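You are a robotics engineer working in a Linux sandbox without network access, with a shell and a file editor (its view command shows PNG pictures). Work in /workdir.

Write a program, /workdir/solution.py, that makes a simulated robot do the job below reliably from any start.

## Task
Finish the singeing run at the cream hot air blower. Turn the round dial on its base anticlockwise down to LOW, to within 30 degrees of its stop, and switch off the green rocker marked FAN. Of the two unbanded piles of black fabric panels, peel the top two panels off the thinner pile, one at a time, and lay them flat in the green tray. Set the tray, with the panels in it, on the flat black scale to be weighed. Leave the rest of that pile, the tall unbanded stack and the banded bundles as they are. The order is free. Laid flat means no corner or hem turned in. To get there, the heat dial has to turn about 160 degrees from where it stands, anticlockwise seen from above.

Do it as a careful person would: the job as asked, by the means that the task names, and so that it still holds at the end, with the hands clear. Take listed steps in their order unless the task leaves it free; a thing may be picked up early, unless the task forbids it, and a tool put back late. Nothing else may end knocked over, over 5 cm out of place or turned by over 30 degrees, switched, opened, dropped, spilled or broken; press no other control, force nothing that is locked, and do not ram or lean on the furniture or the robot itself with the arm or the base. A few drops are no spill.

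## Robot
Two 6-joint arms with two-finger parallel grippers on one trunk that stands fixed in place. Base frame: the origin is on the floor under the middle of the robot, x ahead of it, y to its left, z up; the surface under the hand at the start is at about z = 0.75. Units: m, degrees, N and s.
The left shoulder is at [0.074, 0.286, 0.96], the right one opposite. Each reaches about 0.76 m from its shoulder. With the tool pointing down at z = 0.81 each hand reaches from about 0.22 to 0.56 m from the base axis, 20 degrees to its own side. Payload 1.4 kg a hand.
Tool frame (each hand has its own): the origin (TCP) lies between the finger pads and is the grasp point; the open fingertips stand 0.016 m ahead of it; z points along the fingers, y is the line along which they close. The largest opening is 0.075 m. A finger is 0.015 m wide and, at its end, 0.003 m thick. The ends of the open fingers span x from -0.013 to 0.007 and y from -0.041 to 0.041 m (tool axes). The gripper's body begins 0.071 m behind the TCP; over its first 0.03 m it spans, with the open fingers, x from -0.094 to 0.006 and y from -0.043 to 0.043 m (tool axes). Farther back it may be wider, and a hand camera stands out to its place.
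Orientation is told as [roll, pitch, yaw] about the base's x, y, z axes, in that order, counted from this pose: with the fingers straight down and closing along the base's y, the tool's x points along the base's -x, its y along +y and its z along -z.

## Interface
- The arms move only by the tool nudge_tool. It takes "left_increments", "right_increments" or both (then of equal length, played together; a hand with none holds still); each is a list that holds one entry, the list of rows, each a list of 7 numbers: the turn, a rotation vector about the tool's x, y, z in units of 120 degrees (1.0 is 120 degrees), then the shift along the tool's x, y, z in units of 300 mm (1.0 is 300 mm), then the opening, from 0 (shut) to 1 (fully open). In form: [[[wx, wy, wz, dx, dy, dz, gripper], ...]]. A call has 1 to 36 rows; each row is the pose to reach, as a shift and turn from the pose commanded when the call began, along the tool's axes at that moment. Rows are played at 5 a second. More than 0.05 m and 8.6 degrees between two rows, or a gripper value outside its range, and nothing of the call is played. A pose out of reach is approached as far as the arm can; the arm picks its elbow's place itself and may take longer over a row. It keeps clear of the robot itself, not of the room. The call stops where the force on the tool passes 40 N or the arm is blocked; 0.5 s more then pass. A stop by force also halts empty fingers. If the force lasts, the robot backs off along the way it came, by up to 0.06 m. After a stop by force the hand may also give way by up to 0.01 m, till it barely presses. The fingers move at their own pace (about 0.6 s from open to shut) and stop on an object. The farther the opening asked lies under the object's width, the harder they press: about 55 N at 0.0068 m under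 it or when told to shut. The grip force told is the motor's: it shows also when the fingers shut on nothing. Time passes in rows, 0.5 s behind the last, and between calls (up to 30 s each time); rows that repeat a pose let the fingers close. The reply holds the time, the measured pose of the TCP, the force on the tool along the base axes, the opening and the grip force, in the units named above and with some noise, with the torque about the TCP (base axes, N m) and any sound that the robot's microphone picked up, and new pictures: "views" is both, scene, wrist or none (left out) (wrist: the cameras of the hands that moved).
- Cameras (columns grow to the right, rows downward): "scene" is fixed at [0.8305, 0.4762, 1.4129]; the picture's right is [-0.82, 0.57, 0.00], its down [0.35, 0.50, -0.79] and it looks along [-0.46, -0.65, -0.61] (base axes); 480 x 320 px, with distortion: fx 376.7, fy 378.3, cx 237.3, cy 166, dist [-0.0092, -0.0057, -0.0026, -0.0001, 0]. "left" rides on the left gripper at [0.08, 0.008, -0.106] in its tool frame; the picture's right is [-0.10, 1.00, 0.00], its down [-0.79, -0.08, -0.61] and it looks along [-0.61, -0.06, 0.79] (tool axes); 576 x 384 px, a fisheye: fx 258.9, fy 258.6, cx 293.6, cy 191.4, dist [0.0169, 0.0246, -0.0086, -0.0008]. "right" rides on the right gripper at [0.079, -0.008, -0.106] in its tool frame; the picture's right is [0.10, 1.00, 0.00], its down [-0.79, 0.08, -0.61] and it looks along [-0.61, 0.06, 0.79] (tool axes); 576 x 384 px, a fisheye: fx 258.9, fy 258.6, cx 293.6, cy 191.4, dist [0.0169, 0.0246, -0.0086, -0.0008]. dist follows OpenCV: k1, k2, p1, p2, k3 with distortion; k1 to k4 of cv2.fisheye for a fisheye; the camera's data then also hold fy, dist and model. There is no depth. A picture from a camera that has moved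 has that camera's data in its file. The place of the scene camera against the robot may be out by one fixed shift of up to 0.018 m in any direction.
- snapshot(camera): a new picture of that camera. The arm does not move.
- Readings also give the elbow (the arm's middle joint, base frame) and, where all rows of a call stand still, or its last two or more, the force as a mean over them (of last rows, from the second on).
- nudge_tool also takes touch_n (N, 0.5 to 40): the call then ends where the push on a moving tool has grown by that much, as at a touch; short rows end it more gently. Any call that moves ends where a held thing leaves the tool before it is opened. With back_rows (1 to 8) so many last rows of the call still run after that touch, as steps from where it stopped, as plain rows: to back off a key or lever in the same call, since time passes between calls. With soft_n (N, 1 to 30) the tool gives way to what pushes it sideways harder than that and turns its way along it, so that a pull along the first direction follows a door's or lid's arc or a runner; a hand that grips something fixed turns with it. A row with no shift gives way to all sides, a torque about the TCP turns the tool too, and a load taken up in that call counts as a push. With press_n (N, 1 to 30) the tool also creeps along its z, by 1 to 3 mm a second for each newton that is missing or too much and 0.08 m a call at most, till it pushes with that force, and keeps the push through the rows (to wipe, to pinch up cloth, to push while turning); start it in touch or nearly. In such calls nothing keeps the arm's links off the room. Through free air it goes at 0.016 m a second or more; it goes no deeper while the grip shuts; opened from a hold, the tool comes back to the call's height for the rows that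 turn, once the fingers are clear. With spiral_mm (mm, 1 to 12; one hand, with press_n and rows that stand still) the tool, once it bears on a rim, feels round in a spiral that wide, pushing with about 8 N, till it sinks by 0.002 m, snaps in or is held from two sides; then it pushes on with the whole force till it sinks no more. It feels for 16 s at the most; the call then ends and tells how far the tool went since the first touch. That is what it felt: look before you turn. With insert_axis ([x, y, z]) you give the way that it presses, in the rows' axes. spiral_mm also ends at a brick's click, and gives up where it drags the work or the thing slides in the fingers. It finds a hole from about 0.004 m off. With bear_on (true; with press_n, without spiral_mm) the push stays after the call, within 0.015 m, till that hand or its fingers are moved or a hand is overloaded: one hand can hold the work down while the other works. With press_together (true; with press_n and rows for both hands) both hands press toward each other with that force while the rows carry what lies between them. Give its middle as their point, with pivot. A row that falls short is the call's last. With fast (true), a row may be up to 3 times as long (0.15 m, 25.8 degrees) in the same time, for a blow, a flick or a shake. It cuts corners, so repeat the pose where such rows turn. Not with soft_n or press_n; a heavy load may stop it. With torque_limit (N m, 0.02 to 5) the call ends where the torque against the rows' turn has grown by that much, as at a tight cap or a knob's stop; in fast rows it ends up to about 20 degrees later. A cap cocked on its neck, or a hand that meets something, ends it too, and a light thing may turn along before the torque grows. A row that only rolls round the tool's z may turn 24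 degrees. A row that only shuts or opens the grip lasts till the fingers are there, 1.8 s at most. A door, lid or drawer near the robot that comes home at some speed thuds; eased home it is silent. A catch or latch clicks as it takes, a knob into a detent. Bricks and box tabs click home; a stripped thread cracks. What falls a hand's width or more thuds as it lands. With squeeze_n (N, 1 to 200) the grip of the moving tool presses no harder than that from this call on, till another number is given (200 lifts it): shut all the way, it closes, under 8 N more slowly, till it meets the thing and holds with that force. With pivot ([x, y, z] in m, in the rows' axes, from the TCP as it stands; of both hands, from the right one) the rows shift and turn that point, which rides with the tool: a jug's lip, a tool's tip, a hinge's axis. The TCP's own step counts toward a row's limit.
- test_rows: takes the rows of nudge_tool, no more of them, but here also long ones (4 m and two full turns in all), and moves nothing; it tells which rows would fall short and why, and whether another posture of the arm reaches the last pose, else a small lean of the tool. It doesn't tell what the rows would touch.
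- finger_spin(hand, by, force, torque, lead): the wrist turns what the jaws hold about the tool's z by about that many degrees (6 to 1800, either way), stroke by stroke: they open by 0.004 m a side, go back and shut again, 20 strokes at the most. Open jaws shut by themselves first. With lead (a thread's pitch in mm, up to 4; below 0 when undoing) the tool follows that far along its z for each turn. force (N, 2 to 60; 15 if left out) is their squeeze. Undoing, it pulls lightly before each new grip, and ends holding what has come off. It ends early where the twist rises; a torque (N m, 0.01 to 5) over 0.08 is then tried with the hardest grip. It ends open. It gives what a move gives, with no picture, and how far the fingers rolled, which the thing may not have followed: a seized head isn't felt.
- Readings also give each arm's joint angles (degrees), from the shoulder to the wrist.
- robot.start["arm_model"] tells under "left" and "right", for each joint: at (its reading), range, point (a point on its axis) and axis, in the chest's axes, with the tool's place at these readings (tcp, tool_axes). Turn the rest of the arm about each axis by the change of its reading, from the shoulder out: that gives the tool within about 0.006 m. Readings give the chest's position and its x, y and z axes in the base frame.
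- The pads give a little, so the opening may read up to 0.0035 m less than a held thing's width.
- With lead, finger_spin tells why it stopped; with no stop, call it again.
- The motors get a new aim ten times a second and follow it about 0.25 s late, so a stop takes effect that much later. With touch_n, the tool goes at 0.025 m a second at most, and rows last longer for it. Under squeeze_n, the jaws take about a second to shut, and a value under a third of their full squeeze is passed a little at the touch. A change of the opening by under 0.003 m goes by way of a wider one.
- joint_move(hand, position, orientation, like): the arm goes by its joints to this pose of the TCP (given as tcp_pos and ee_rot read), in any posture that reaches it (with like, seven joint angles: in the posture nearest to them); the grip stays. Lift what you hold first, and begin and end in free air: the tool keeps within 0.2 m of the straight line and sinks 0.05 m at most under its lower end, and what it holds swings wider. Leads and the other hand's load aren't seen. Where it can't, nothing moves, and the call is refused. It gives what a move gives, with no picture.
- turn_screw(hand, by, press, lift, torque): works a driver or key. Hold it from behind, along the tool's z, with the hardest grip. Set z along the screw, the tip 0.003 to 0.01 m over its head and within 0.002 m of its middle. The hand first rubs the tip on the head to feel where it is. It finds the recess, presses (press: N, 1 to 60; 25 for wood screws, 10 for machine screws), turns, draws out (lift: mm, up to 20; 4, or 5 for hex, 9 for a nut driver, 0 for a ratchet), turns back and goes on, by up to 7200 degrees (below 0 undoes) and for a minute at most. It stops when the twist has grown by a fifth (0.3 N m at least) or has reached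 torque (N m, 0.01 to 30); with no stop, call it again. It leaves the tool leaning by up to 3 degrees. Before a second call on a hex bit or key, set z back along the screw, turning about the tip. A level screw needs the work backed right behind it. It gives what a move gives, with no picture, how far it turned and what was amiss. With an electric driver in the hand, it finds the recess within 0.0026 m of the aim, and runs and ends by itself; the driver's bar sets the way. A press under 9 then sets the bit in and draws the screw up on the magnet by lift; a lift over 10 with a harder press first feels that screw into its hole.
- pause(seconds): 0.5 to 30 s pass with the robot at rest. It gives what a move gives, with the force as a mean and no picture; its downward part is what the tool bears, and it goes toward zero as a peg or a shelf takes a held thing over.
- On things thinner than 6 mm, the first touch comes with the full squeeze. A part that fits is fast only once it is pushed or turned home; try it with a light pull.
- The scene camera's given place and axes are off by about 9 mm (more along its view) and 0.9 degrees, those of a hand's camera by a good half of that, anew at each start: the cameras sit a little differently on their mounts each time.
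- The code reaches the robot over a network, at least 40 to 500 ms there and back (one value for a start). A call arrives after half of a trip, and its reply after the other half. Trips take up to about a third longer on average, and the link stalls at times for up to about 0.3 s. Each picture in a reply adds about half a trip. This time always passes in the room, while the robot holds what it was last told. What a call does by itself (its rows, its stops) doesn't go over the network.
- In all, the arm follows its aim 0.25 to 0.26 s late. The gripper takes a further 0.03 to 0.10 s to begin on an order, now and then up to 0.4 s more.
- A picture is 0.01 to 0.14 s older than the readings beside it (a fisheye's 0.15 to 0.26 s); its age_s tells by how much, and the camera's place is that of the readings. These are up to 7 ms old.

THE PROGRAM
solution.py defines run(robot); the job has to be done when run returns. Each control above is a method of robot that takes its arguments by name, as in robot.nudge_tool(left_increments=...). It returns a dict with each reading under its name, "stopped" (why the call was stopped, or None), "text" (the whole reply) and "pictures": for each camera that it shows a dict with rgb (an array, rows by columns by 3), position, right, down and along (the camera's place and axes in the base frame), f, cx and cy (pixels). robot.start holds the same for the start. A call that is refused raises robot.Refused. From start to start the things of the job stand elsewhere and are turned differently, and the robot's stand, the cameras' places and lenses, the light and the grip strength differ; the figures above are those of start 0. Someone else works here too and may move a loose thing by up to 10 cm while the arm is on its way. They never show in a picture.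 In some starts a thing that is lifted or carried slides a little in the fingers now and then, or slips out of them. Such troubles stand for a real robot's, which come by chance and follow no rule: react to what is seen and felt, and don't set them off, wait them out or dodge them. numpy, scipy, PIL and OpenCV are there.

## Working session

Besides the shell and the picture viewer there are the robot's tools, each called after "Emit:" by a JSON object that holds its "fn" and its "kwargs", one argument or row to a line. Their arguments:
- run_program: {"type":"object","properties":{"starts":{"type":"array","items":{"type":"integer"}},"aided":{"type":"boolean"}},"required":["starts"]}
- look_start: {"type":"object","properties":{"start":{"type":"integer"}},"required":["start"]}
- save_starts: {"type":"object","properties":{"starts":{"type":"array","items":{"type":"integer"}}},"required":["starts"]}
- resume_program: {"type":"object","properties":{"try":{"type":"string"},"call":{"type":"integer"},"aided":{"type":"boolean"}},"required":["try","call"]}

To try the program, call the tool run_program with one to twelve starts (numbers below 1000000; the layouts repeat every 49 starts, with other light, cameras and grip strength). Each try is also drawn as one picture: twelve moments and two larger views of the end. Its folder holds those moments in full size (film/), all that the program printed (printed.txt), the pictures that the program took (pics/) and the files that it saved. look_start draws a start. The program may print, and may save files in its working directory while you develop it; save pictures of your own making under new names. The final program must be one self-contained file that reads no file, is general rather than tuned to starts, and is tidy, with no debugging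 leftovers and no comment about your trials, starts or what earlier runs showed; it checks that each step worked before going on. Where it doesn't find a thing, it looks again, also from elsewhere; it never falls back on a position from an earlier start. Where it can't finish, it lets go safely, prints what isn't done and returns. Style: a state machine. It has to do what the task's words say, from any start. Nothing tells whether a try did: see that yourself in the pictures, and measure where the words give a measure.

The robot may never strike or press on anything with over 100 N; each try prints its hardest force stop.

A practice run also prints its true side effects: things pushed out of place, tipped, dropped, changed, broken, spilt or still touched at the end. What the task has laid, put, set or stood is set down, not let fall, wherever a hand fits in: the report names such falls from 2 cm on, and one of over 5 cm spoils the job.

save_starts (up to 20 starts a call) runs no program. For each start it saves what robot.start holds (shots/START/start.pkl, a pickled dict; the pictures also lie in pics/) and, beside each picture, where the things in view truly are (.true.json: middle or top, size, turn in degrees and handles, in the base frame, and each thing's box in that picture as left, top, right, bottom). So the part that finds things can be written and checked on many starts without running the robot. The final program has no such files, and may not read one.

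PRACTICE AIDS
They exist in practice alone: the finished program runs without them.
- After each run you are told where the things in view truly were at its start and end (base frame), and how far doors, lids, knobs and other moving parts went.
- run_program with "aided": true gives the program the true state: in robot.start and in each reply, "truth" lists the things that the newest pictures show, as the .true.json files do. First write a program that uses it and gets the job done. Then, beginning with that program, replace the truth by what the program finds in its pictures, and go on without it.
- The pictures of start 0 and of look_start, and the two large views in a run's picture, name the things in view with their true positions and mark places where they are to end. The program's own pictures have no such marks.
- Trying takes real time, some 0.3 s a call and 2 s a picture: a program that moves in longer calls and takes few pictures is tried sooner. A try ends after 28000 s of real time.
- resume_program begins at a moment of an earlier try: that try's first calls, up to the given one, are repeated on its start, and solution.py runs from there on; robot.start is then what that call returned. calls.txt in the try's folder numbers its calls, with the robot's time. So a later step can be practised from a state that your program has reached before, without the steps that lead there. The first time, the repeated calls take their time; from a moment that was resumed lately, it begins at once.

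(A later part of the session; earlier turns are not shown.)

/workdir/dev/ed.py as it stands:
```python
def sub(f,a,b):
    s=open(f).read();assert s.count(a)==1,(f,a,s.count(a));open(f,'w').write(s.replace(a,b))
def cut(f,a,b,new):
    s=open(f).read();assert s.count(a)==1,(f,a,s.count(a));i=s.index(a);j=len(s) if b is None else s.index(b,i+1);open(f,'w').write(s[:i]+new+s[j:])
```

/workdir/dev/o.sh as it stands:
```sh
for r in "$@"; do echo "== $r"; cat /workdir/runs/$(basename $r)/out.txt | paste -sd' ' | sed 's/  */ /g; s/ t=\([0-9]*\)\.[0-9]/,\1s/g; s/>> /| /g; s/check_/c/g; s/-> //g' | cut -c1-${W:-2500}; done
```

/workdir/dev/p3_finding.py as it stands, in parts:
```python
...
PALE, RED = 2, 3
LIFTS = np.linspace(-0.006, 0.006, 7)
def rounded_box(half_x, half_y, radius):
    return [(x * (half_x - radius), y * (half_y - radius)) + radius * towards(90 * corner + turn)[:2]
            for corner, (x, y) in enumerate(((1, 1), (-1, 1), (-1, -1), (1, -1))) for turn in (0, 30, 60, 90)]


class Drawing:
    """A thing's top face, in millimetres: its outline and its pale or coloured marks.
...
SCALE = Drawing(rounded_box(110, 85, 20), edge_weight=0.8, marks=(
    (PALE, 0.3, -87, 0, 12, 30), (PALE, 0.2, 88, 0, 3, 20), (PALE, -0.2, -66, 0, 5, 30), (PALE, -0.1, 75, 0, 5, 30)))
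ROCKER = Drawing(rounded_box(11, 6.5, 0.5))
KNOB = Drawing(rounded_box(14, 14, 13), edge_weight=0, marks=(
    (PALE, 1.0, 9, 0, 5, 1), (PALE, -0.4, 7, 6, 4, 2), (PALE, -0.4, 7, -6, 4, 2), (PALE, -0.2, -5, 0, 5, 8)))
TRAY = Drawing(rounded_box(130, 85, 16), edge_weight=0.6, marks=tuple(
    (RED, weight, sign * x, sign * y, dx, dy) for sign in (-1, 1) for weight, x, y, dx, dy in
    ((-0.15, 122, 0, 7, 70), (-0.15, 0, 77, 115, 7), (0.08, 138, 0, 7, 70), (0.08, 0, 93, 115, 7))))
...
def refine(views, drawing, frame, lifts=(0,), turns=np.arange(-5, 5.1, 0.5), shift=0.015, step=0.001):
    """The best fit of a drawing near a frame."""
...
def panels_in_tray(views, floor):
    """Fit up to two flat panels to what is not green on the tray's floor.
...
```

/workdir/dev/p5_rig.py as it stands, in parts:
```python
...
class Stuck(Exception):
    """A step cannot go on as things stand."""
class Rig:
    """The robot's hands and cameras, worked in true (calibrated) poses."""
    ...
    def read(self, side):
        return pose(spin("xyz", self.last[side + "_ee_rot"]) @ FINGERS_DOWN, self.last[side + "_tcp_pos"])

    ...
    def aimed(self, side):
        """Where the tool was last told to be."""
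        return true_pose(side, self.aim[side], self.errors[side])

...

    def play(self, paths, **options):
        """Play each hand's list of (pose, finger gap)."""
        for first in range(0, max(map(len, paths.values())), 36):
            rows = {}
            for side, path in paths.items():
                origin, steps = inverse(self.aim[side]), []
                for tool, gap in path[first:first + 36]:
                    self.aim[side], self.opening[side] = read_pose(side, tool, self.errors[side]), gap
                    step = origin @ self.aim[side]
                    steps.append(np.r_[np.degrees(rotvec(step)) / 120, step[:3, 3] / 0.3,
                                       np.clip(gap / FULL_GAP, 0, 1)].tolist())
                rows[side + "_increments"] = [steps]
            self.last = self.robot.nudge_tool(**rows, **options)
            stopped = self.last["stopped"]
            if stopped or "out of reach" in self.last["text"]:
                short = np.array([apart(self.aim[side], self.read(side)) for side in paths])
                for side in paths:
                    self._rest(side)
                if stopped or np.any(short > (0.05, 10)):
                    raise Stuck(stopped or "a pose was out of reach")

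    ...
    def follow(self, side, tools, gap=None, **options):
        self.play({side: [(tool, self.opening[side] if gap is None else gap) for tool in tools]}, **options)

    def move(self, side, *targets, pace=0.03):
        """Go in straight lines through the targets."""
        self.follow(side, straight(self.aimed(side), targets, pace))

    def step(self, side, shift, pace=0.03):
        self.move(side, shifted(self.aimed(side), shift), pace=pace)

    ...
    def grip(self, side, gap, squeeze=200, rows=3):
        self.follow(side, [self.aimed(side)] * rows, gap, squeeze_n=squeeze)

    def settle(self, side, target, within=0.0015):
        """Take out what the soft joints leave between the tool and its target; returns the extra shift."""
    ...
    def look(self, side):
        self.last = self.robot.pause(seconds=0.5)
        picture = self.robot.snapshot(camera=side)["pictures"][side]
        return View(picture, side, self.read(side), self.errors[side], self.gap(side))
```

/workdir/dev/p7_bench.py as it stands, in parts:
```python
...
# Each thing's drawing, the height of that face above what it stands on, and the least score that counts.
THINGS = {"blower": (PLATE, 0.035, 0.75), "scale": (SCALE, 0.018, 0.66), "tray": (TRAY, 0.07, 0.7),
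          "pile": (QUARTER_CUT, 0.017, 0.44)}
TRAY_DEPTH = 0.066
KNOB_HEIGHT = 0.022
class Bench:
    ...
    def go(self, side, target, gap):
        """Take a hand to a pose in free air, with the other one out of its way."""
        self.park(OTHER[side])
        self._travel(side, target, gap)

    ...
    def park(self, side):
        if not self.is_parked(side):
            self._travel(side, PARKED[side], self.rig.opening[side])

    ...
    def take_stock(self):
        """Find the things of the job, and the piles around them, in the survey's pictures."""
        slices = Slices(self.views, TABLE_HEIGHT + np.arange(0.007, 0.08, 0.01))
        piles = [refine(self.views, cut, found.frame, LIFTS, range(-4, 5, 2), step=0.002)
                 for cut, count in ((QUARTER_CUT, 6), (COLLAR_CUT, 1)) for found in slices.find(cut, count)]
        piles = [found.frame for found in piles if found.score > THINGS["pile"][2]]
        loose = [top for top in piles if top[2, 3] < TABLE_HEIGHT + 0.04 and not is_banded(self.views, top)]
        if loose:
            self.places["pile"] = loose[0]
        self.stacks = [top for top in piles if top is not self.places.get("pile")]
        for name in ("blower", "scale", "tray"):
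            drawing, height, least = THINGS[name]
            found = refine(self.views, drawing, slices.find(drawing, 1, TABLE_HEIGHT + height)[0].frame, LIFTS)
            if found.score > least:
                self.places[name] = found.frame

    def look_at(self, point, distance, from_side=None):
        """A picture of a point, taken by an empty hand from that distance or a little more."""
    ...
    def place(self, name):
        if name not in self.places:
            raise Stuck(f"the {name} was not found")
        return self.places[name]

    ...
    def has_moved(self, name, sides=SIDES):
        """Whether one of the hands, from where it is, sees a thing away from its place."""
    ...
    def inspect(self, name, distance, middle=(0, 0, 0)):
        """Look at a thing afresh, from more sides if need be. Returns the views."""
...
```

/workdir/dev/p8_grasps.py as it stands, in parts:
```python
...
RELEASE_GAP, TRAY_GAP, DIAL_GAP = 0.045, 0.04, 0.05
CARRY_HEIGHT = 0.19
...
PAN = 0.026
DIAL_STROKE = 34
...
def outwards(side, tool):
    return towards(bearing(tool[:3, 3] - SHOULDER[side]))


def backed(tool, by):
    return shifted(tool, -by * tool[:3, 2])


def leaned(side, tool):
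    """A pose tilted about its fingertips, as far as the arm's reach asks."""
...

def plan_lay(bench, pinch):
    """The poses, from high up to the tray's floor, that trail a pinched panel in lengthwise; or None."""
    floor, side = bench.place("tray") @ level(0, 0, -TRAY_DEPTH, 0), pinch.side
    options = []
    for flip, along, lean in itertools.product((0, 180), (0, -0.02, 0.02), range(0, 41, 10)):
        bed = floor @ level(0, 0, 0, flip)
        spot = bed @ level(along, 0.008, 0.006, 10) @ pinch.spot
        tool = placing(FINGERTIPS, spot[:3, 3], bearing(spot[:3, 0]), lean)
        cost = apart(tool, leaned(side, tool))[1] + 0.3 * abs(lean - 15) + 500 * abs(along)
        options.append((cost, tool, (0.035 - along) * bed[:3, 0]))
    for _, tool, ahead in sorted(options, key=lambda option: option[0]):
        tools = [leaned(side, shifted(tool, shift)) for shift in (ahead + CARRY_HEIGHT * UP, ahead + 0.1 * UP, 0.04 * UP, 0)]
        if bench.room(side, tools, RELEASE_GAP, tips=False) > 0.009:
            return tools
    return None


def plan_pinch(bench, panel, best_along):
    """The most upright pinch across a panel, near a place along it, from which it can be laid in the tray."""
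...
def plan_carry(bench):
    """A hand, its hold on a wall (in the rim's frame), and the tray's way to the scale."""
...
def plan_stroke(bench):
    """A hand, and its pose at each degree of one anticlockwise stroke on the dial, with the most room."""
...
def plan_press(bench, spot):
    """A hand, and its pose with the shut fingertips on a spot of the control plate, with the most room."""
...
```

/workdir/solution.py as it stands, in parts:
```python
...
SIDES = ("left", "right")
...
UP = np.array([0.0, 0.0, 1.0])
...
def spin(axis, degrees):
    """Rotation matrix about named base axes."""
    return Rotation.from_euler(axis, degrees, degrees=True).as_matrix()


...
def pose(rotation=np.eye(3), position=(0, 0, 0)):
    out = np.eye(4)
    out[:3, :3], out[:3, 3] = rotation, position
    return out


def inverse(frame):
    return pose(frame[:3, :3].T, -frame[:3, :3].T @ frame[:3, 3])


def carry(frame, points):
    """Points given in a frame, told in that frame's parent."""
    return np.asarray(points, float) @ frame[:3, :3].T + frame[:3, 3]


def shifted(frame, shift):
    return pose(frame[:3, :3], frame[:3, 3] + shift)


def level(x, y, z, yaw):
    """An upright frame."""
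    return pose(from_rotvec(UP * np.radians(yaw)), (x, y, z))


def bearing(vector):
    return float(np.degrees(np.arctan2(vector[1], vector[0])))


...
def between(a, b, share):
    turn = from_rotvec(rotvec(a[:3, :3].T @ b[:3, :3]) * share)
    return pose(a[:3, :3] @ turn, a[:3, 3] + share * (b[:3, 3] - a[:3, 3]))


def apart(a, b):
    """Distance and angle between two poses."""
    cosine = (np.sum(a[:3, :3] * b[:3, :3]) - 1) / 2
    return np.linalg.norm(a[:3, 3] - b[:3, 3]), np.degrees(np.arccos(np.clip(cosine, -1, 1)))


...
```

View /workdir/view/a.png

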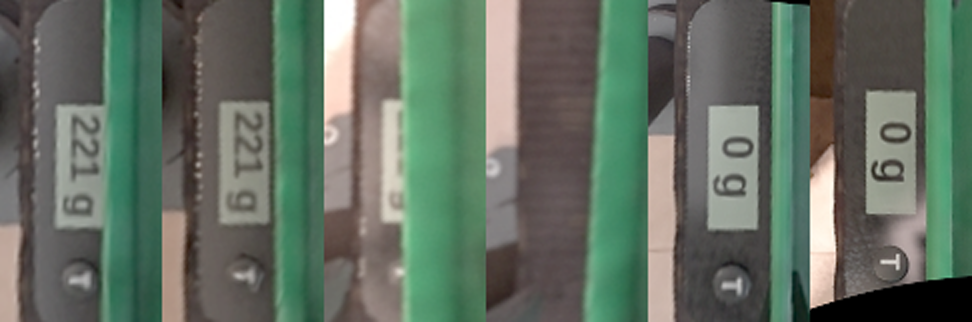

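```bash
cd /workdir/dev; python3 - <<'E'
from ed import *
sub('p3_finding.py','ROCKER = Drawing(','''DISPLAY = Drawing(rounded_box(14, 32, 0.5), edge_weight=0.5, marks=(
    (PALE, 0.6, 0, 0, 12, 30), (PALE, -0.2, 0, 40, 12, 5), (PALE, -0.2, 0, -40, 12, 5)))
ROCKER = Drawing(''')
sub('p5_rig.py','''    def play(self''','''    def holds(self, side):
        return self.opening[side] == 0 and self.gap(side) > 0.001

    def play(self''')
sub('p7_bench.py','"tray": (TRAY, 0.07, 0.7)','"tray": (TRAY, 0.07, 0.6)')
E
cat > p9_job.py <<'E'


# ----------------------------------------------------------------------------
# The job, as a state machine
# ----------------------------------------------------------------------------

PANELS = 2
ONE_FOLD = 0.0042
TRAY_WALL = 0.007
KNOB_WIDTH = 0.029
LOW_STOP = 110
ROCKER_PIVOT, ROCKER_TILT = np.array([0.094, 0.024, 0.001]), 12

# For each state: the part of the job it serves, how often it may be entered, and the state after each outcome.
State = collections.namedtuple("State", "part visits after")
STATES = {
    "survey": State("survey", 3, {"found": "check_panels", "missing": "survey", "trouble": "survey"}),
    "check_panels": State("panels", 12, {"too few": "peel", "crooked": "straighten", "flat": "check_tray",
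                                         "trouble": "check_panels"}),
    "peel": State("panels", 16, {"held": "lay", "missed": "peel", "trouble": "check_panels"}),
    "straighten": State("panels", 4, {"held": "lay", "missed": "check_panels", "trouble": "check_panels"}),
    "lay": State("panels", 14, {"laid": "check_panels", "moved": "lay", "lost": "check_panels", "trouble": "lay"}),
    "check_tray": State("tray", 9, {"off": "carry_tray", "on": "check_dial", "trouble": "check_tray"}),
    "carry_tray": State("tray", 7, {"set": "check_tray", "moved": "check_tray", "trouble": "check_tray"}),
    "check_dial": State("dial", 7, {"high": "turn_dial", "low": "check_fan", "trouble": "check_dial"}),
    "turn_dial": State("dial", 5, {"turned": "check_dial", "trouble": "check_dial"}),
    "check_fan": State("fan", 7, {"on": "press_fan", "off": "finished", "trouble": "check_fan"}),
    "press_fan": State("fan", 5, {"pressed": "check_fan", "trouble": "check_fan"}),
}
# For each part: where the job goes on if it is given up, and what is then not done.
Part = collections.namedtuple("Part", "following undone")
PARTS = {
    "survey": Part("check_panels", "finding all the things of the job"),
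    "panels": Part("check_tray", "laying two panels flat in the tray"),
    "tray": Part("check_dial", "setting the tray on the scale"),
    "dial": Part("check_fan", "turning the dial down to LOW"),
    "fan": Part("finished", "switching the fan off"),
}
TROUBLES_A_PART = 5


class Job:
    def __init__(self, robot):
        self.rig = Rig(robot)
        self.bench = Bench(self.rig)
        self.faults = (Stuck, robot.Refused)
        self.visits, self.troubles = collections.Counter(), collections.Counter()
        self.laid = self.misses = 0
        self.in_tray = []
        self.pinch, self.depth = None, 0.022
        self.hold = None
        self.dial_to_go = 0

    def run(self):
        name = "survey"
        while name != "finished":
            state = STATES[name]
            self.visits[name] += 1
            if self.visits[name] > state.visits or self.troubles[state.part] >= TROUBLES_A_PART:
                print(f"Not done: {PARTS[state.part].undone}.")
                self.clear_hands()
                name = PARTS[state.part].following
                continue
            try:
                outcome = getattr(self, name)()
            except self.faults as fault:
                print(f"Trouble in {name}: {fault}")
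                self.troubles[state.part] += 1
                outcome = "trouble"
            name = state.after[outcome]
        self.clear_hands()

    def clear_hands(self):
        """Put back a panel that is still held, and take both hands clear of the work."""
        for side in SIDES:
            try:
                if self.rig.holds(side):
                    self._put_back()
                self.bench.park(side)
            except self.faults as fault:
                print(f"Not done: taking the {side} hand clear ({fault}).")

    def survey(self):
        self.bench.survey()
        self.bench.take_stock()
        return "found" if all(name in self.bench.places for name in THINGS) else "missing"

    # The panels

    def check_panels(self):
        views = self.bench.inspect("tray", 0.25)
        self.in_tray, mismatch = panels_in_tray(views, self.bench.place("tray") @ level(0, 0, -TRAY_DEPTH, 0))
        print("in tray", len(self.in_tray), round(mismatch, 2))  # DEBUG
        if mismatch > 0.1 and self.in_tray:
            return "crooked"
        return "too few" if self.laid < PANELS else "flat"

    def peel(self):
        self.bench.inspect("pile", 0.22)
        return self._pinch_up(self.bench.place("pile"), ONE_FOLD)

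    def straighten(self):
        outcome = self._pinch_up(self.in_tray[-1], 3 * ONE_FOLD)
        self.laid -= outcome == "held"
        return outcome

    def _pinch_up(self, panel, thickest):
        """Press the open fingertips on a panel, gather a fold and lift it; the gap tells how many plies it has."""
        rig = self.rig
        side, tool, gap, _ = self.pinch = plan_pinch(self.bench, panel, (-0.025, -0.045, -0.005)[self.misses % 3])
        near = shifted(tool, 0.012 * UP)
        self.bench.go(side, leaned(side, shifted(tool, 0.04 * UP)), gap)
        try:
            rig.move(side, near, pace=0.012)
            extra = rig.settle(side, near)
            give = (0.2 + 0.4 * tool[:3, 2] @ outwards(side, tool)) * outwards(side, tool)
            touch = shifted(tool, extra)
            rig.move(side, touch, shifted(touch, -self.depth * (UP + give)), pace=0.008)
            rig.grip(side, 0, squeeze=25, rows=2)
            rig.move(side, touch, shifted(near, extra), pace=0.012)
            rig.grip(side, 0, squeeze=25, rows=1)
            if rig.gap(side) > 0.007:
                rig.grip(side, 0)
                rig.grip(side, 0, squeeze=25)
            print(f"[{side} depth {self.depth:.3f} gap {rig.gap(side)}]")  # DEBUG
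            if rig.holds(side) and rig.gap(side) < thickest:
                rig.move(side, *peeling(self.pinch), pace=0.015)
                return "held"
            self.depth = np.clip(self.depth + (-0.008 if rig.holds(side) else 0.008), 0.014, 0.05)
        except Stuck as fault:
            print(f"Trouble with a pinch: {fault}")
        self.misses += 1
        self._release()
        return "missed"

    def _release(self):
        """Lower a pinch to where it was made, open it and draw back."""
        side, tool, gap, _ = self.pinch
        self.rig.move(side, shifted(tool, 0.003 * UP), pace=0.008)
        self.rig.grip(side, gap, rows=1)
        self.rig.move(side, leaned(side, shifted(tool, 0.04 * UP)))

    def _put_back(self):
        self.bench.go(self.pinch.side, peeling(self.pinch)[-1], 0)
        self._release()

    def lay(self):
        rig, side = self.rig, self.pinch.side
        if not rig.holds(side):
            rig.grip(side, RELEASE_GAP, rows=1)
            return "lost"
        tools = plan_lay(self.bench, self.pinch)
        if tools is None:
            raise Stuck("the hand with the panel does not reach into the tray")
        self.bench.go(side, tools[0], 0)
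        if self.bench.has_moved("tray"):
            self.bench.inspect("tray", 0.25)
            return "moved"
        rig.move(side, *tools[1:-1], pace=0.015)
        extra = rig.settle(side, tools[-2], 0.003)
        rig.move(side, shifted(tools[-1], extra), pace=0.008)
        rig.grip(side, RELEASE_GAP, rows=2)
        self.laid += 1
        rig.move(side, *tools[-2:0:-1], pace=0.02)
        return "laid"

    # The tray

    def check_tray(self):
        bench = self.bench
        bench.inspect("tray", 0.25)
        scale = bench.place("scale")
        x, y, _ = carry(inverse(scale), bench.place("tray")[:3, 3])
        if np.hypot(x - PAN, y) < 0.03:
            display = scale @ level(-0.087, 0, 0, 0)
            view = bench.look_at(display[:3, 3], 0.22, bearing(-scale[:3, 0]))
            print(f"[display {refine([view], DISPLAY, display).score:.2f}]")  # DEBUG
            if refine([view], DISPLAY, display).score > 0.55:
                return "on"
        bench.inspect("scale", 0.25)
        return "off"

    def carry_tray(self):
        rig, bench = self.rig, self.bench
        side, self.hold, way = plan_carry(bench)
        grasp = bench.place("tray") @ self.hold
        bench.go(side, leaned(side, shifted(grasp, 0.08 * UP)), TRAY_GAP)
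        if bench.has_moved("tray"):
            return "moved"
        try:
            rig.move(side, shifted(grasp, 0.055 * UP), grasp, pace=0.015)
            rig.settle(side, grasp, 0.003)
            if apart(rig.tool(side), grasp)[0] > 0.012:
                raise Stuck("something is in the fingers' way")
            rig.grip(side, 0)
            if not rig.holds(side) or rig.gap(side) > TRAY_WALL:
                raise Stuck("the fingers did not find the tray's wall")
            self._haul(side, [bench.place("tray"), *way])
        finally:
            self._set_down(side)
        return "set"

    def _haul(self, side, way):
        """Take the tray along its way in short legs, making up after each for any sliding in the fingers."""
        rig = self.rig
        first_hold = self.hold = inverse(way[0]) @ rig.tool(side)
        first_seen, extra = self._rim_height(side, first_hold), 0.012 * UP
        for stops in zip(way, way[1:-1]):
            legs = int(apart(*stops)[0] / 0.05) + 1
            for leg in range(legs):
                rim = between(*stops, (leg + 1) / legs)
                rig.move(side, shifted(rim @ self.hold, extra), pace=0.012)
                if not rig.holds(side):
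                    raise Stuck("the tray slipped out of the fingers")
                self.hold = shifted(first_hold, (first_seen - self._rim_height(side, first_hold)) * UP)
                print(f"[slid {(self.hold - first_hold)[2, 3]:.3f}]")  # DEBUG
                extra = rig.settle(side, rim @ self.hold, 0.005)
        rig.move(side, shifted(way[-1] @ self.hold, extra * [0.5, 0.5, 0]), pace=0.006)

    def _rim_height(self, side, hold):
        """How far above its place in the hand the hand's own camera sees the tray's rim."""
        rim = self.rig.tool(side) @ inverse(hold)
        fit = refine([self.rig.look(side)], TRAY, rim, np.arange(-0.05, 0.015, 0.003), range(-4, 5, 2), 0.024, 0.002)
        return (inverse(rim) @ fit.frame)[2, 3]

    def _set_down(self, side):
        """Lower the tray onto the scale or the table, whichever is under it, and lift the hand off it."""
        rig, scale = self.rig, self.bench.place("scale")
        rim = rig.tool(side) @ inverse(self.hold)
        on_scale = np.all(np.abs(carry(inverse(scale), rim[:3, 3])[:2]) < SCALE.outline.max(axis=0)[:2])
        height = scale[2, 3] + THINGS["tray"][1] - (0 if on_scale else THINGS["scale"][1])
        self.bench.places["tray"] = level(*rim[:2, 3], height, bearing(rim[:3, 0]))
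        if rig.holds(side):
            rig.step(side, (height - 0.003 - (rig.aimed(side) @ inverse(self.hold))[2, 3]) * UP, pace=0.006)
        rig.grip(side, TRAY_GAP, rows=2)
        tool = self.bench.place("tray") @ self.hold
        rig.move(side, shifted(tool, 0.06 * UP), leaned(side, shifted(tool, 0.09 * UP)), pace=0.015)

    # The blower

    def check_dial(self):
        views = self.bench.inspect("blower", 0.2, (0.04, 0, 0))
        top = self.bench.places["dial"] = self.bench.place("blower") @ level(0, 0, KNOB_HEIGHT, 0)
        knob = refine(views, KNOB, top, turns=range(-180, 180, 2), shift=0.001, step=0.0005)
        self.dial_to_go = (LOW_STOP - bearing((inverse(top) @ knob.frame)[:3, 0]) + 40) % 360 - 40
        print(f"[dial {knob.score:.2f} {self.dial_to_go:.0f}]")  # DEBUG
        return "low" if self.dial_to_go < 19 else "high"

    def turn_dial(self):
        rig = self.rig
        side, tools = plan_stroke(self.bench)
        strokes = int(np.ceil((self.dial_to_go - 6) / DIAL_STROKE))
        tools = tools[:1 + round((self.dial_to_go - 6) / strokes)]
        self.bench.go(side, backed(tools[0], 0.03), DIAL_GAP)
        extra = rig.settle(side, backed(tools[0], 0.03))
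        try:
            rig.move(side, shifted(tools[0], extra), pace=0.012)
            for stroke in range(strokes):
                if stroke:
                    rig.follow(side, [shifted(tool, extra) for tool in tools[::6][::-1]])
                extra = rig.settle(side, tools[0])
                rig.grip(side, 0, squeeze=20)
                if abs(rig.gap(side) - KNOB_WIDTH) > 0.008:
                    raise Stuck("the fingers did not find the dial")
                rig.follow(side, [shifted(tool, extra) for tool in tools[::-5][::-1]])
                rig.grip(side, DIAL_GAP, rows=1)
        finally:
            rig.grip(side, DIAL_GAP, rows=1)
            rig.move(side, backed(rig.aimed(side), 0.03))
        return "turned"

    def check_fan(self):
        views = self.bench.inspect("blower", 0.2, (0.04, 0, 0))
        faces = (self.bench.place("blower") @ pose(spin("y", tilt), ROCKER_PIVOT) @ level(0, 0, 0.0055, 0)
                 for tilt in (ROCKER_TILT, -ROCKER_TILT))
        on, off = (refine(views, ROCKER, face, turns=(0,), shift=0.002, step=0.0005).score for face in faces)
        print(f"[fan {on:.2f} {off:.2f}]")  # DEBUG
        return "off" if off > on + 0.05 else "on"

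    def press_fan(self):
        """Press the rocker's raised near end, drawing the fingers towards the robot so they do not skid over it."""
        rig = self.rig
        side, tool = plan_press(self.bench, carry(self.bench.place("blower"), ROCKER_PIVOT + (-0.008, 0, 0.007)))
        self.bench.go(side, shifted(tool, 0.025 * UP), 0)
        back = -outwards(side, tool)
        depth = 0.015 + 0.005 * self.visits["press_fan"]
        try:
            rig.move(side, shifted(tool, 0.008 * UP), pace=0.008)
            touch = shifted(tool, rig.settle(side, shifted(tool, 0.008 * UP)))
            rig.move(side, touch, *(shifted(touch, depth * (draw * back - UP)) for draw in (0.6, 1.2)), pace=0.004)
        finally:
            rig.move(side, shifted(tool, 0.012 * back + 0.025 * UP), pace=0.012)
            rig.grip(side, 0.02, rows=1)
        return "pressed"


def run(robot):
    Job(robot).run()
E
python3 - <<'E'
from ed import *
sub('p8_grasps.py','def plan_lay(','''def peeling(pinch):
    """The poses that lift a pinched panel clear."""
    side, tool = pinch[:2]
    return [leaned(side, shifted(tool, height * (UP - 0.3 * outwards(side, tool)))) for height in (0.05, CARRY_HEIGHT)]


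def plan_lay(''')
sub('p7_bench.py','''        self.places[name] = found.frame
        return True''','''        self.places[name] = refine(views, drawing, found.frame, LIFTS).frame if name == "blower" else found.frame
        return True''')
E
cat > b.sh <<'E'
cd /workdir/dev; cat p[1-9]_*.py devtail.py ${1:-ex9.py} > ../solution.py; python3 -m pyflakes ../solution.py 2>/dev/null; python3 -c "import ast;ast.parse(open('/workdir/solution.py').read())"
E
bash b.sh; cat t11.py | head -30
```

```text
from lib import *
def desc(T):return '%4.0f/%3.0f/%3.0f'%(wrap(bearing(T[:3,1])-90),np.degrees(np.arcsin(-T[2,0])),np.degrees(np.arcsin(T[2,1])))
for k in range(49):
    b=bench(k);o=f'{k:2}';t=time.time()
    try:
        p=plan_pinch(b,b.places['pile'],-.025);L=plan_lay(b,p);o+=f' {p.side[0]} {desc(p.tool)} a{p.spot[0,3]:.3f} g{p.gap:.3f} r{b.room(p.side,[p.tool],p.gap,False):.3f} lay {desc(L[0])} {desc(L[-1])} r{b.room(p.side,L,.045,False):.3f}'
    except Stuck as e:o+=' '+str(e)
    print(o,f'{time.time()-t:.1f}s')
```

Emit:
{"fn": "run_program", "kwargs": {
  "starts": [30,15,9],
  "aided": true
}}

```text
start 30: the program crashed; ended at 0 s after 0 calls; force stops 0; side effects: none; picture: runs/018_start30/film.png
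truly, at the start (base frame, m): heat dial middle [0.607, 0.267, 0.797], turned to 60.0 degrees (shut -110.0, open 110.0); black quarter panel middle [0.422, 0.495, 0.767], its own corners [[0.328, 0.477, 0.767], [0.378, 0.409, 0.767], [0.515, 0.516, 0.767], [0.455, 0.548, 0.767]], 100% lying open; done tray top [0.378, 0.194, 0.754], turned -24.0 degrees; black quarter panel middle [0.425, 0.498, 0.765], its own corners [[0.333, 0.47, 0.765], [0.39, 0.407, 0.765], [0.515, 0.527, 0.765], [0.452, 0.553, 0.765]], 100% lying open; green tray middle [0.378, 0.194, 0.785], turned -24.0 degrees; kitchen scale pan top [0.168, 0.451, 0.768], turned -45.0 degrees; fan switch middle [0.657, 0.351, 0.788], turned to 12.0 degrees (shut -12.0, open 12.0); kitchen scale middle [0.156, 0.438, 0.759], turned -45.0 degrees; black quarter panel middle [0.424, 0.495, 0.758], its own corners [[0.331, 0.471, 0.758], [0.385, 0.407, 0.758], [0.515, 0.52, 0.758], [0.454, 0.55, 0.758]], 100% lying open; black quarter panel middle [0.425, 0.495, 0.751], its own corners [[0.331, 0.473, 0.751], [0.384, 0.407, 0.751], [0.517, 0.518, 0.751], [0.456, 0.548, 0.751]], 100% lying open; black quarter panel middle [0.425, 0.5, 0.753], its own corners [[0.332, 0.474, 0.753], [0.387, 0.411, 0.753], [0.515, 0.527, 0.753], [0.453, 0.555, 0.753]], 100% lying open; banded black bundle middle [0.32, 0.599, 0.788], turned -45.0 degrees; black collar panel middle [0.55, 0.433, 0.814], its own corners [[0.451, 0.414, 0.813], [0.51, 0.341, 0.813], [0.628, 0.431, 0.814], [0.569, 0.505, 0.814]], 100% lying open; black collar panel middle [0.551, 0.435, 0.812], its own corners [[0.454, 0.409, 0.812], [0.518, 0.34, 0.812], [0.629, 0.438, 0.812], [0.564, 0.508, 0.812]], 100% lying open; black collar panel middle [0.55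, 0.434, 0.81], its own corners [[0.453, 0.408, 0.81], [0.516, 0.339, 0.81], [0.628, 0.436, 0.81], [0.564, 0.506, 0.81]], 100% lying open; black collar panel middle [0.55, 0.435, 0.808], its own corners [[0.452, 0.415, 0.808], [0.51, 0.342, 0.808], [0.628, 0.432, 0.808], [0.569, 0.506, 0.808]], 100% lying open
truly, at the end (base frame, m): heat dial middle [0.607, 0.267, 0.797], turned to 60.0 degrees (shut -110.0, open 110.0); black quarter panel middle [0.422, 0.495, 0.767], its own corners [[0.328, 0.477, 0.767], [0.378, 0.409, 0.767], [0.515, 0.516, 0.767], [0.455, 0.548, 0.767]], 100% lying open; done tray top [0.378, 0.194, 0.754], turned -24.0 degrees; black quarter panel middle [0.425, 0.498, 0.765], its own corners [[0.333, 0.47, 0.765], [0.39, 0.407, 0.765], [0.515, 0.527, 0.765], [0.452, 0.553, 0.765]], 100% lying open; green tray middle [0.378, 0.194, 0.785], turned -24.0 degrees; kitchen scale pan top [0.168, 0.451, 0.768], turned -45.0 degrees; fan switch middle [0.657, 0.351, 0.788], turned to 12.0 degrees (shut -12.0, open 12.0); kitchen scale middle [0.156, 0.438, 0.759], turned -45.0 degrees; black quarter panel middle [0.424, 0.495, 0.758], its own corners [[0.331, 0.471, 0.758], [0.385, 0.407, 0.758], [0.515, 0.52, 0.758], [0.454, 0.55, 0.758]], 100% lying open; black quarter panel middle [0.425, 0.495, 0.751], its own corners [[0.331, 0.473, 0.751], [0.384, 0.407, 0.751], [0.517, 0.518, 0.751], [0.456, 0.548, 0.751]], 100% lying open; black quarter panel middle [0.425, 0.5, 0.753], its own corners [[0.332, 0.474, 0.753], [0.387, 0.411, 0.753], [0.515, 0.527, 0.753], [0.453, 0.555, 0.753]], 100% lying open; banded black bundle middle [0.32, 0.599, 0.788], turned -45.0 degrees; black collar panel middle [0.55, 0.433, 0.814], its own corners [[0.451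, 0.414, 0.813], [0.51, 0.341, 0.813], [0.628, 0.431, 0.814], [0.569, 0.505, 0.814]], 100% lying open; black collar panel middle [0.551, 0.435, 0.812], its own corners [[0.454, 0.409, 0.812], [0.518, 0.34, 0.812], [0.629, 0.438, 0.812], [0.564, 0.508, 0.812]], 100% lying open; black collar panel middle [0.55, 0.434, 0.81], its own corners [[0.453, 0.408, 0.81], [0.516, 0.339, 0.81], [0.628, 0.436, 0.81], [0.564, 0.506, 0.81]], 100% lying open; black collar panel middle [0.55, 0.435, 0.808], its own corners [[0.452, 0.415, 0.808], [0.51, 0.342, 0.808], [0.628, 0.432, 0.808], [0.569, 0.506, 0.808]], 100% lying open
truly, parts that move: heat dial turns from -110 (shut) to 110 (open) degrees: 60 at the start, 60 to 60 on the way, 60 at the end; fan switch turns from -12 (shut) to 12 (open) degrees: 12 at the start, 12 to 12 on the way, 12 at the end
Traceback (most recent call last):
  File "solution.py", line 1469, in run
    try: j.run(); hide(j.bench)
         ~~~~~^^
  File "solution.py", line 1176, in run
    outcome = getattr(self, name)()
  File "solution.py", line 1461, in wrapped
    _pk.dump((dict(self.rig.errors), dict(self.bench.places), self.bench.stacks, {k: v for k, v in vars(self).items() if k not in ('rig', 'bench', 'troubles', 'pinch')}, self.pinch and tuple(self.pinch), dict(self.rig.aim), dict(self.rig.opening)), open(f'state{len(r.log) - 1}.pkl', 'wb'))
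    ~~~~~~~~^^^^^^^^^^^^^^^^^^^^^^^^^^^^^^^^^^^^^^^^^^^^^^^^^^^^^^^^^^^^^^^^^^^^^^^^^^^^^^^^^^^^^^^^^^^^^^^^^^^^^^^^^^^^^^^^^^^^^^^^^^^^^^^^^^^^^^^^^^^^^^^^^^^^^^^^^^^^^^^^^^^^^^^^^^^^^^^^^^^^^^^^^^^^^^^^^^^^^^^^^^^^^^^^^^^^^^^^^^^^^^^^^^^^^^^^^^^^^^^^^^^^^^^^^^^^^^^^^^^^^^^^^^^^^^^^^^^^^^
_pickle.PicklingError: Can't pickle <class '<run_path>.Stuck'>: import of module '<run_path>' failed

start 15: the program crashed; ended at 0 s after 0 calls; force stops 0; side effects: none; picture: runs/018_start15/film.png
truly, at the start (base frame, m): heat dial middle [0.303, -0.571, 0.797], turned to 60.0 degrees (shut -110.0, open 110.0); black quarter panel middle [0.531, -0.386, 0.767], its own corners [[0.512, -0.293, 0.767], [0.445, -0.343, 0.767], [0.551, -0.479, 0.767], [0.583, -0.419, 0.767]], 100% lying open; done tray top [0.316, -0.279, 0.754], turned -26.0 degrees; black quarter panel middle [0.533, -0.39, 0.765], its own corners [[0.505, -0.298, 0.765], [0.443, -0.355, 0.765], [0.562, -0.48, 0.765], [0.588, -0.417, 0.765]], 100% lying open; green tray middle [0.316, -0.279, 0.785], turned -26.0 degrees; kitchen scale pan top [0.486, -0.133, 0.768], turned -135.0 degrees; fan switch middle [0.386, -0.621, 0.788], turned to 12.0 degrees (shut -12.0, open 12.0); kitchen scale tare button middle [0.374, -0.098, 0.769], slid to -0.0 (shut 0.0, open 0.002); black collar panel middle [0.469, -0.515, 0.814], its own corners [[0.45, -0.416, 0.813], [0.376, -0.474, 0.813], [0.466, -0.593, 0.814], [0.54, -0.533, 0.814]], 100% lying open; black collar panel middle [0.469, -0.514, 0.81], its own corners [[0.443, -0.417, 0.81], [0.374, -0.481, 0.81], [0.471, -0.593, 0.81], [0.542, -0.528, 0.81]], 100% lying open; black collar panel middle [0.468, -0.514, 0.799], its own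 corners [[0.448, -0.415, 0.799], [0.375, -0.474, 0.799], [0.466, -0.592, 0.799], [0.54, -0.532, 0.799]], 100% lying open; black collar panel middle [0.47, -0.515, 0.812], its own corners [[0.444, -0.418, 0.812], [0.375, -0.482, 0.812], [0.474, -0.593, 0.812], [0.543, -0.528, 0.812]], 100% lying open; black collar panel middle [0.47, -0.515, 0.808], its own corners [[0.451, -0.416, 0.808], [0.377, -0.475, 0.808], [0.468, -0.593, 0.808], [0.542, -0.533, 0.808]], 100% lying open; black collar panel middle [0.469, -0.516, 0.805], its own corners [[0.446, -0.418, 0.804], [0.375, -0.479, 0.804], [0.47, -0.594, 0.805], [0.542, -0.532, 0.805]], 100% lying open; black collar panel middle [0.469, -0.514, 0.797], its own corners [[0.444, -0.417, 0.797], [0.375, -0.48, 0.797], [0.472, -0.592, 0.797], [0.542, -0.528, 0.797]], 100% lying open; black collar panel middle [0.47, -0.515, 0.803], its own corners [[0.446, -0.418, 0.803], [0.376, -0.48, 0.803], [0.472, -0.593, 0.803], [0.543, -0.53, 0.803]], 100% lying open
truly, at the end (base frame, m): heat dial middle [0.303, -0.571, 0.797], turned to 60.0 degrees (shut -110.0, open 110.0); black quarter panel middle [0.531, -0.386, 0.767], its own corners [[0.512, -0.293, 0.767], [0.445, -0.343, 0.767], [0.551, -0.479, 0.767], [0.583, -0.419, 0.767]], 100% lying open; done tray top [0.316, -0.279, 0.754], turned -26.0 degrees; black quarter panel middle [0.533, -0.39, 0.765], its own corners [[0.505, -0.298, 0.765], [0.443, -0.355, 0.765], [0.562, -0.48, 0.765], [0.588, -0.417, 0.765]], 100% lying open; green tray middle [0.316, -0.279, 0.785], turned -26.0 degrees; kitchen scale pan top [0.486, -0.133, 0.768], turned -135.0 degrees; fan switch middle [0.386, -0.621, 0.788], turned to 12.0 degrees (shut -12.0, open 12.0); kitchen scale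 tare button middle [0.374, -0.098, 0.769], slid to -0.0 (shut 0.0, open 0.002); black collar panel middle [0.469, -0.515, 0.814], its own corners [[0.45, -0.416, 0.813], [0.376, -0.474, 0.813], [0.466, -0.593, 0.814], [0.54, -0.533, 0.814]], 100% lying open; black collar panel middle [0.469, -0.514, 0.81], its own corners [[0.443, -0.417, 0.81], [0.374, -0.481, 0.81], [0.471, -0.593, 0.81], [0.542, -0.528, 0.81]], 100% lying open; black collar panel middle [0.468, -0.514, 0.799], its own corners [[0.448, -0.415, 0.799], [0.375, -0.474, 0.799], [0.466, -0.592, 0.799], [0.54, -0.532, 0.799]], 100% lying open; black collar panel middle [0.47, -0.515, 0.812], its own corners [[0.444, -0.418, 0.812], [0.375, -0.482, 0.812], [0.474, -0.593, 0.812], [0.543, -0.528, 0.812]], 100% lying open; black collar panel middle [0.47, -0.515, 0.808], its own corners [[0.451, -0.416, 0.808], [0.377, -0.475, 0.808], [0.468, -0.593, 0.808], [0.542, -0.533, 0.808]], 100% lying open; black collar panel middle [0.469, -0.516, 0.805], its own corners [[0.446, -0.418, 0.804], [0.375, -0.479, 0.804], [0.47, -0.594, 0.805], [0.542, -0.532, 0.805]], 100% lying open; black collar panel middle [0.469, -0.514, 0.797], its own corners [[0.444, -0.417, 0.797], [0.375, -0.48, 0.797], [0.472, -0.592, 0.797], [0.542, -0.528, 0.797]], 100% lying open; black collar panel middle [0.47, -0.515, 0.803], its own corners [[0.446, -0.418, 0.803], [0.376, -0.48, 0.803], [0.472, -0.593, 0.803], [0.543, -0.53, 0.803]], 100% lying open
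truly, parts that move: heat dial turns from -110 (shut) to 110 (open) degrees: 60 at the start, 60 to 60 on the way, 60 at the end; fan switch turns from -12 (shut) to 12 (open) degrees: 12 at the start, 12 to 12 on the way, 12 at the end; kitchen scale tare button slides from 0 (shut) to 2 (open) mm: -0 at the start, -0 to -0 on the way, -0 at the end
Traceback (most recent call last):
  File "solution.py", line 1469, in run
    try: j.run(); hide(j.bench)
         ~~~~~^^
  File "solution.py", line 1176, in run
    outcome = getattr(self, name)()
  File "solution.py", line 1461, in wrapped
    _pk.dump((dict(self.rig.errors), dict(self.bench.places), self.bench.stacks, {k: v for k, v in vars(self).items() if k not in ('rig', 'bench', 'troubles', 'pinch')}, self.pinch and tuple(self.pinch), dict(self.rig.aim), dict(self.rig.opening)), open(f'state{len(r.log) - 1}.pkl', 'wb'))
    ~~~~~~~~^^^^^^^^^^^^^^^^^^^^^^^^^^^^^^^^^^^^^^^^^^^^^^^^^^^^^^^^^^^^^^^^^^^^^^^^^^^^^^^^^^^^^^^^^^^^^^^^^^^^^^^^^^^^^^^^^^^^^^^^^^^^^^^^^^^^^^^^^^^^^^^^^^^^^^^^^^^^^^^^^^^^^^^^^^^^^^^^^^^^^^^^^^^^^^^^^^^^^^^^^^^^^^^^^^^^^^^^^^^^^^^^^^^^^^^^^^^^^^^^^^^^^^^^^^^^^^^^^^^^^^^^^^^^^^^^^^^^^^
_pickle.PicklingError: Can't pickle <class '<run_path>.Stuck'>: import of module '<run_path>' failed

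start 9: the program crashed; ended at 0 s after 0 calls; force stops 0; side effects: none; picture: runs/018_start9/film.png
truly, at the start (base frame, m): heat dial middle [0.568, -0.24, 0.797], turned to 60.0 degrees (shut -110.0, open 110.0); black quarter panel middle [0.599, 0.052, 0.767], its own corners [[0.519, 0.105, 0.767], [0.507, 0.022, 0.767], [0.678, 0.001, 0.767], [0.659, 0.066, 0.767]], 100% lying open; done tray top [0.343, -0.137, 0.754], turned -115.0 degrees; black quarter panel middle [0.602, 0.051, 0.765], its own corners [[0.518, 0.096, 0.765], [0.514, 0.012, 0.765], [0.687, 0.008, 0.765], [0.661, 0.071, 0.765]], 100% lying open; green tray middle [0.343, -0.137, 0.785], turned -115.0 degrees; kitchen scale pan top [0.388, 0.2, 0.768], turned -90.0 degrees; fan switch middle [0.662, -0.216, 0.788], turned to 12.0 degrees (shut -12.0, open 12.0); kitchen scale tare button middle [0.284, 0.145, 0.769], slid to -0.0 (shut 0.0, open 0.002); kitchen scale middle [0.37, 0.2, 0.759], turned -90.0 degrees; bag of panels middle [0.406, -0.779, 0.785]; black quarter panel middle [0.6, 0.05, 0.762], its own corners [[0.517, 0.098, 0.762], [0.51, 0.014, 0.762], [0.683, 0.004, 0.762], [0.659, 0.068, 0.762]], 100% lying open; black quarter panel middle [0.6, 0.05, 0.758], its own corners [[0.518, 0.099, 0.758], [0.51, 0.015, 0.758], [0.683, 0.003, 0.758], [0.66, 0.068, 0.758]], 100% lying open; black quarter panel middle [0.602, 0.05, 0.76], its own corners [[0.521, 0.101, 0.76], [0.511, 0.018, 0.76], [0.683, 0.001, 0.76], [0.662, 0.065, 0.76]], 100% lying open; black quarter panel middle [0.602, 0.051, 0.756], its own corners [[0.521, 0.101, 0.756], [0.511, 0.018, 0.756], [0.684, 0.002, 0.756], [0.662, 0.067, 0.756]], 100% lying open; black quarter panel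 middle [0.602, 0.05, 0.755], its own corners [[0.52, 0.099, 0.754], [0.512, 0.016, 0.755], [0.684, 0.003, 0.754], [0.662, 0.067, 0.755]], 100% lying open; black quarter panel middle [0.6, 0.05, 0.751], its own corners [[0.519, 0.1, 0.751], [0.509, 0.017, 0.751], [0.682, 0.001, 0.751], [0.66, 0.065, 0.751]], 100% lying open
truly, at the end (base frame, m): heat dial middle [0.568, -0.24, 0.797], turned to 60.0 degrees (shut -110.0, open 110.0); black quarter panel middle [0.599, 0.052, 0.767], its own corners [[0.519, 0.105, 0.767], [0.507, 0.022, 0.767], [0.678, 0.001, 0.767], [0.659, 0.066, 0.767]], 100% lying open; done tray top [0.343, -0.137, 0.754], turned -115.0 degrees; black quarter panel middle [0.602, 0.051, 0.765], its own corners [[0.518, 0.096, 0.765], [0.514, 0.012, 0.765], [0.687, 0.008, 0.765], [0.661, 0.071, 0.765]], 100% lying open; green tray middle [0.343, -0.137, 0.785], turned -115.0 degrees; kitchen scale pan top [0.388, 0.2, 0.768], turned -90.0 degrees; fan switch middle [0.662, -0.216, 0.788], turned to 12.0 degrees (shut -12.0, open 12.0); kitchen scale tare button middle [0.284, 0.145, 0.769], slid to -0.0 (shut 0.0, open 0.002); kitchen scale middle [0.37, 0.2, 0.759], turned -90.0 degrees; bag of panels middle [0.406, -0.779, 0.785]; black quarter panel middle [0.6, 0.05, 0.762], its own corners [[0.517, 0.098, 0.762], [0.51, 0.014, 0.762], [0.683, 0.004, 0.762], [0.659, 0.068, 0.762]], 100% lying open; black quarter panel middle [0.6, 0.05, 0.758], its own corners [[0.518, 0.099, 0.758], [0.51, 0.015, 0.758], [0.683, 0.003, 0.758], [0.66, 0.068, 0.758]], 100% lying open; black quarter panel middle [0.602, 0.05, 0.76], its own corners [[0.521, 0.101, 0.76], [0.511, 0.018, 0.76], [0.683, 0.001, 0.76], [0.662, 0.065, 0.76]], 100% lying open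; black quarter panel middle [0.602, 0.051, 0.756], its own corners [[0.521, 0.101, 0.756], [0.511, 0.018, 0.756], [0.684, 0.002, 0.756], [0.662, 0.067, 0.756]], 100% lying open; black quarter panel middle [0.602, 0.05, 0.755], its own corners [[0.52, 0.099, 0.754], [0.512, 0.016, 0.755], [0.684, 0.003, 0.754], [0.662, 0.067, 0.755]], 100% lying open; black quarter panel middle [0.6, 0.05, 0.751], its own corners [[0.519, 0.1, 0.751], [0.509, 0.017, 0.751], [0.682, 0.001, 0.751], [0.66, 0.065, 0.751]], 100% lying open
truly, parts that move: heat dial turns from -110 (shut) to 110 (open) degrees: 60 at the start, 60 to 60 on the way, 60 at the end; fan switch turns from -12 (shut) to 12 (open) degrees: 12 at the start, 12 to 12 on the way, 12 at the end; kitchen scale tare button slides from 0 (shut) to 2 (open) mm: -0 at the start, -0 to -0 on the way, -0 at the end
Traceback (most recent call last):
  File "solution.py", line 1469, in run
    try: j.run(); hide(j.bench)
         ~~~~~^^
  File "solution.py", line 1176, in run
    outcome = getattr(self, name)()
  File "solution.py", line 1461, in wrapped
    _pk.dump((dict(self.rig.errors), dict(self.bench.places), self.bench.stacks, {k: v for k, v in vars(self).items() if k not in ('rig', 'bench', 'troubles', 'pinch')}, self.pinch and tuple(self.pinch), dict(self.rig.aim), dict(self.rig.opening)), open(f'state{len(r.log) - 1}.pkl', 'wb'))
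    ~~~~~~~~^^^^^^^^^^^^^^^^^^^^^^^^^^^^^^^^^^^^^^^^^^^^^^^^^^^^^^^^^^^^^^^^^^^^^^^^^^^^^^^^^^^^^^^^^^^^^^^^^^^^^^^^^^^^^^^^^^^^^^^^^^^^^^^^^^^^^^^^^^^^^^^^^^^^^^^^^^^^^^^^^^^^^^^^^^^^^^^^^^^^^^^^^^^^^^^^^^^^^^^^^^^^^^^^^^^^^^^^^^^^^^^^^^^^^^^^^^^^^^^^^^^^^^^^^^^^^^^^^^^^^^^^^^^^^^^^^^^^^^
_pickle.PicklingError: Can't pickle <class '<run_path>.Stuck'>: import of module '<run_path>' failed
```

```bash
cd /workdir/dev; bash o.sh ../runs/018*
```

```text
== ../runs/018_start15
| survey #1,0s
== ../runs/018_start30
| survey #1,0s
== ../runs/018_start9
| survey #1,0s
```

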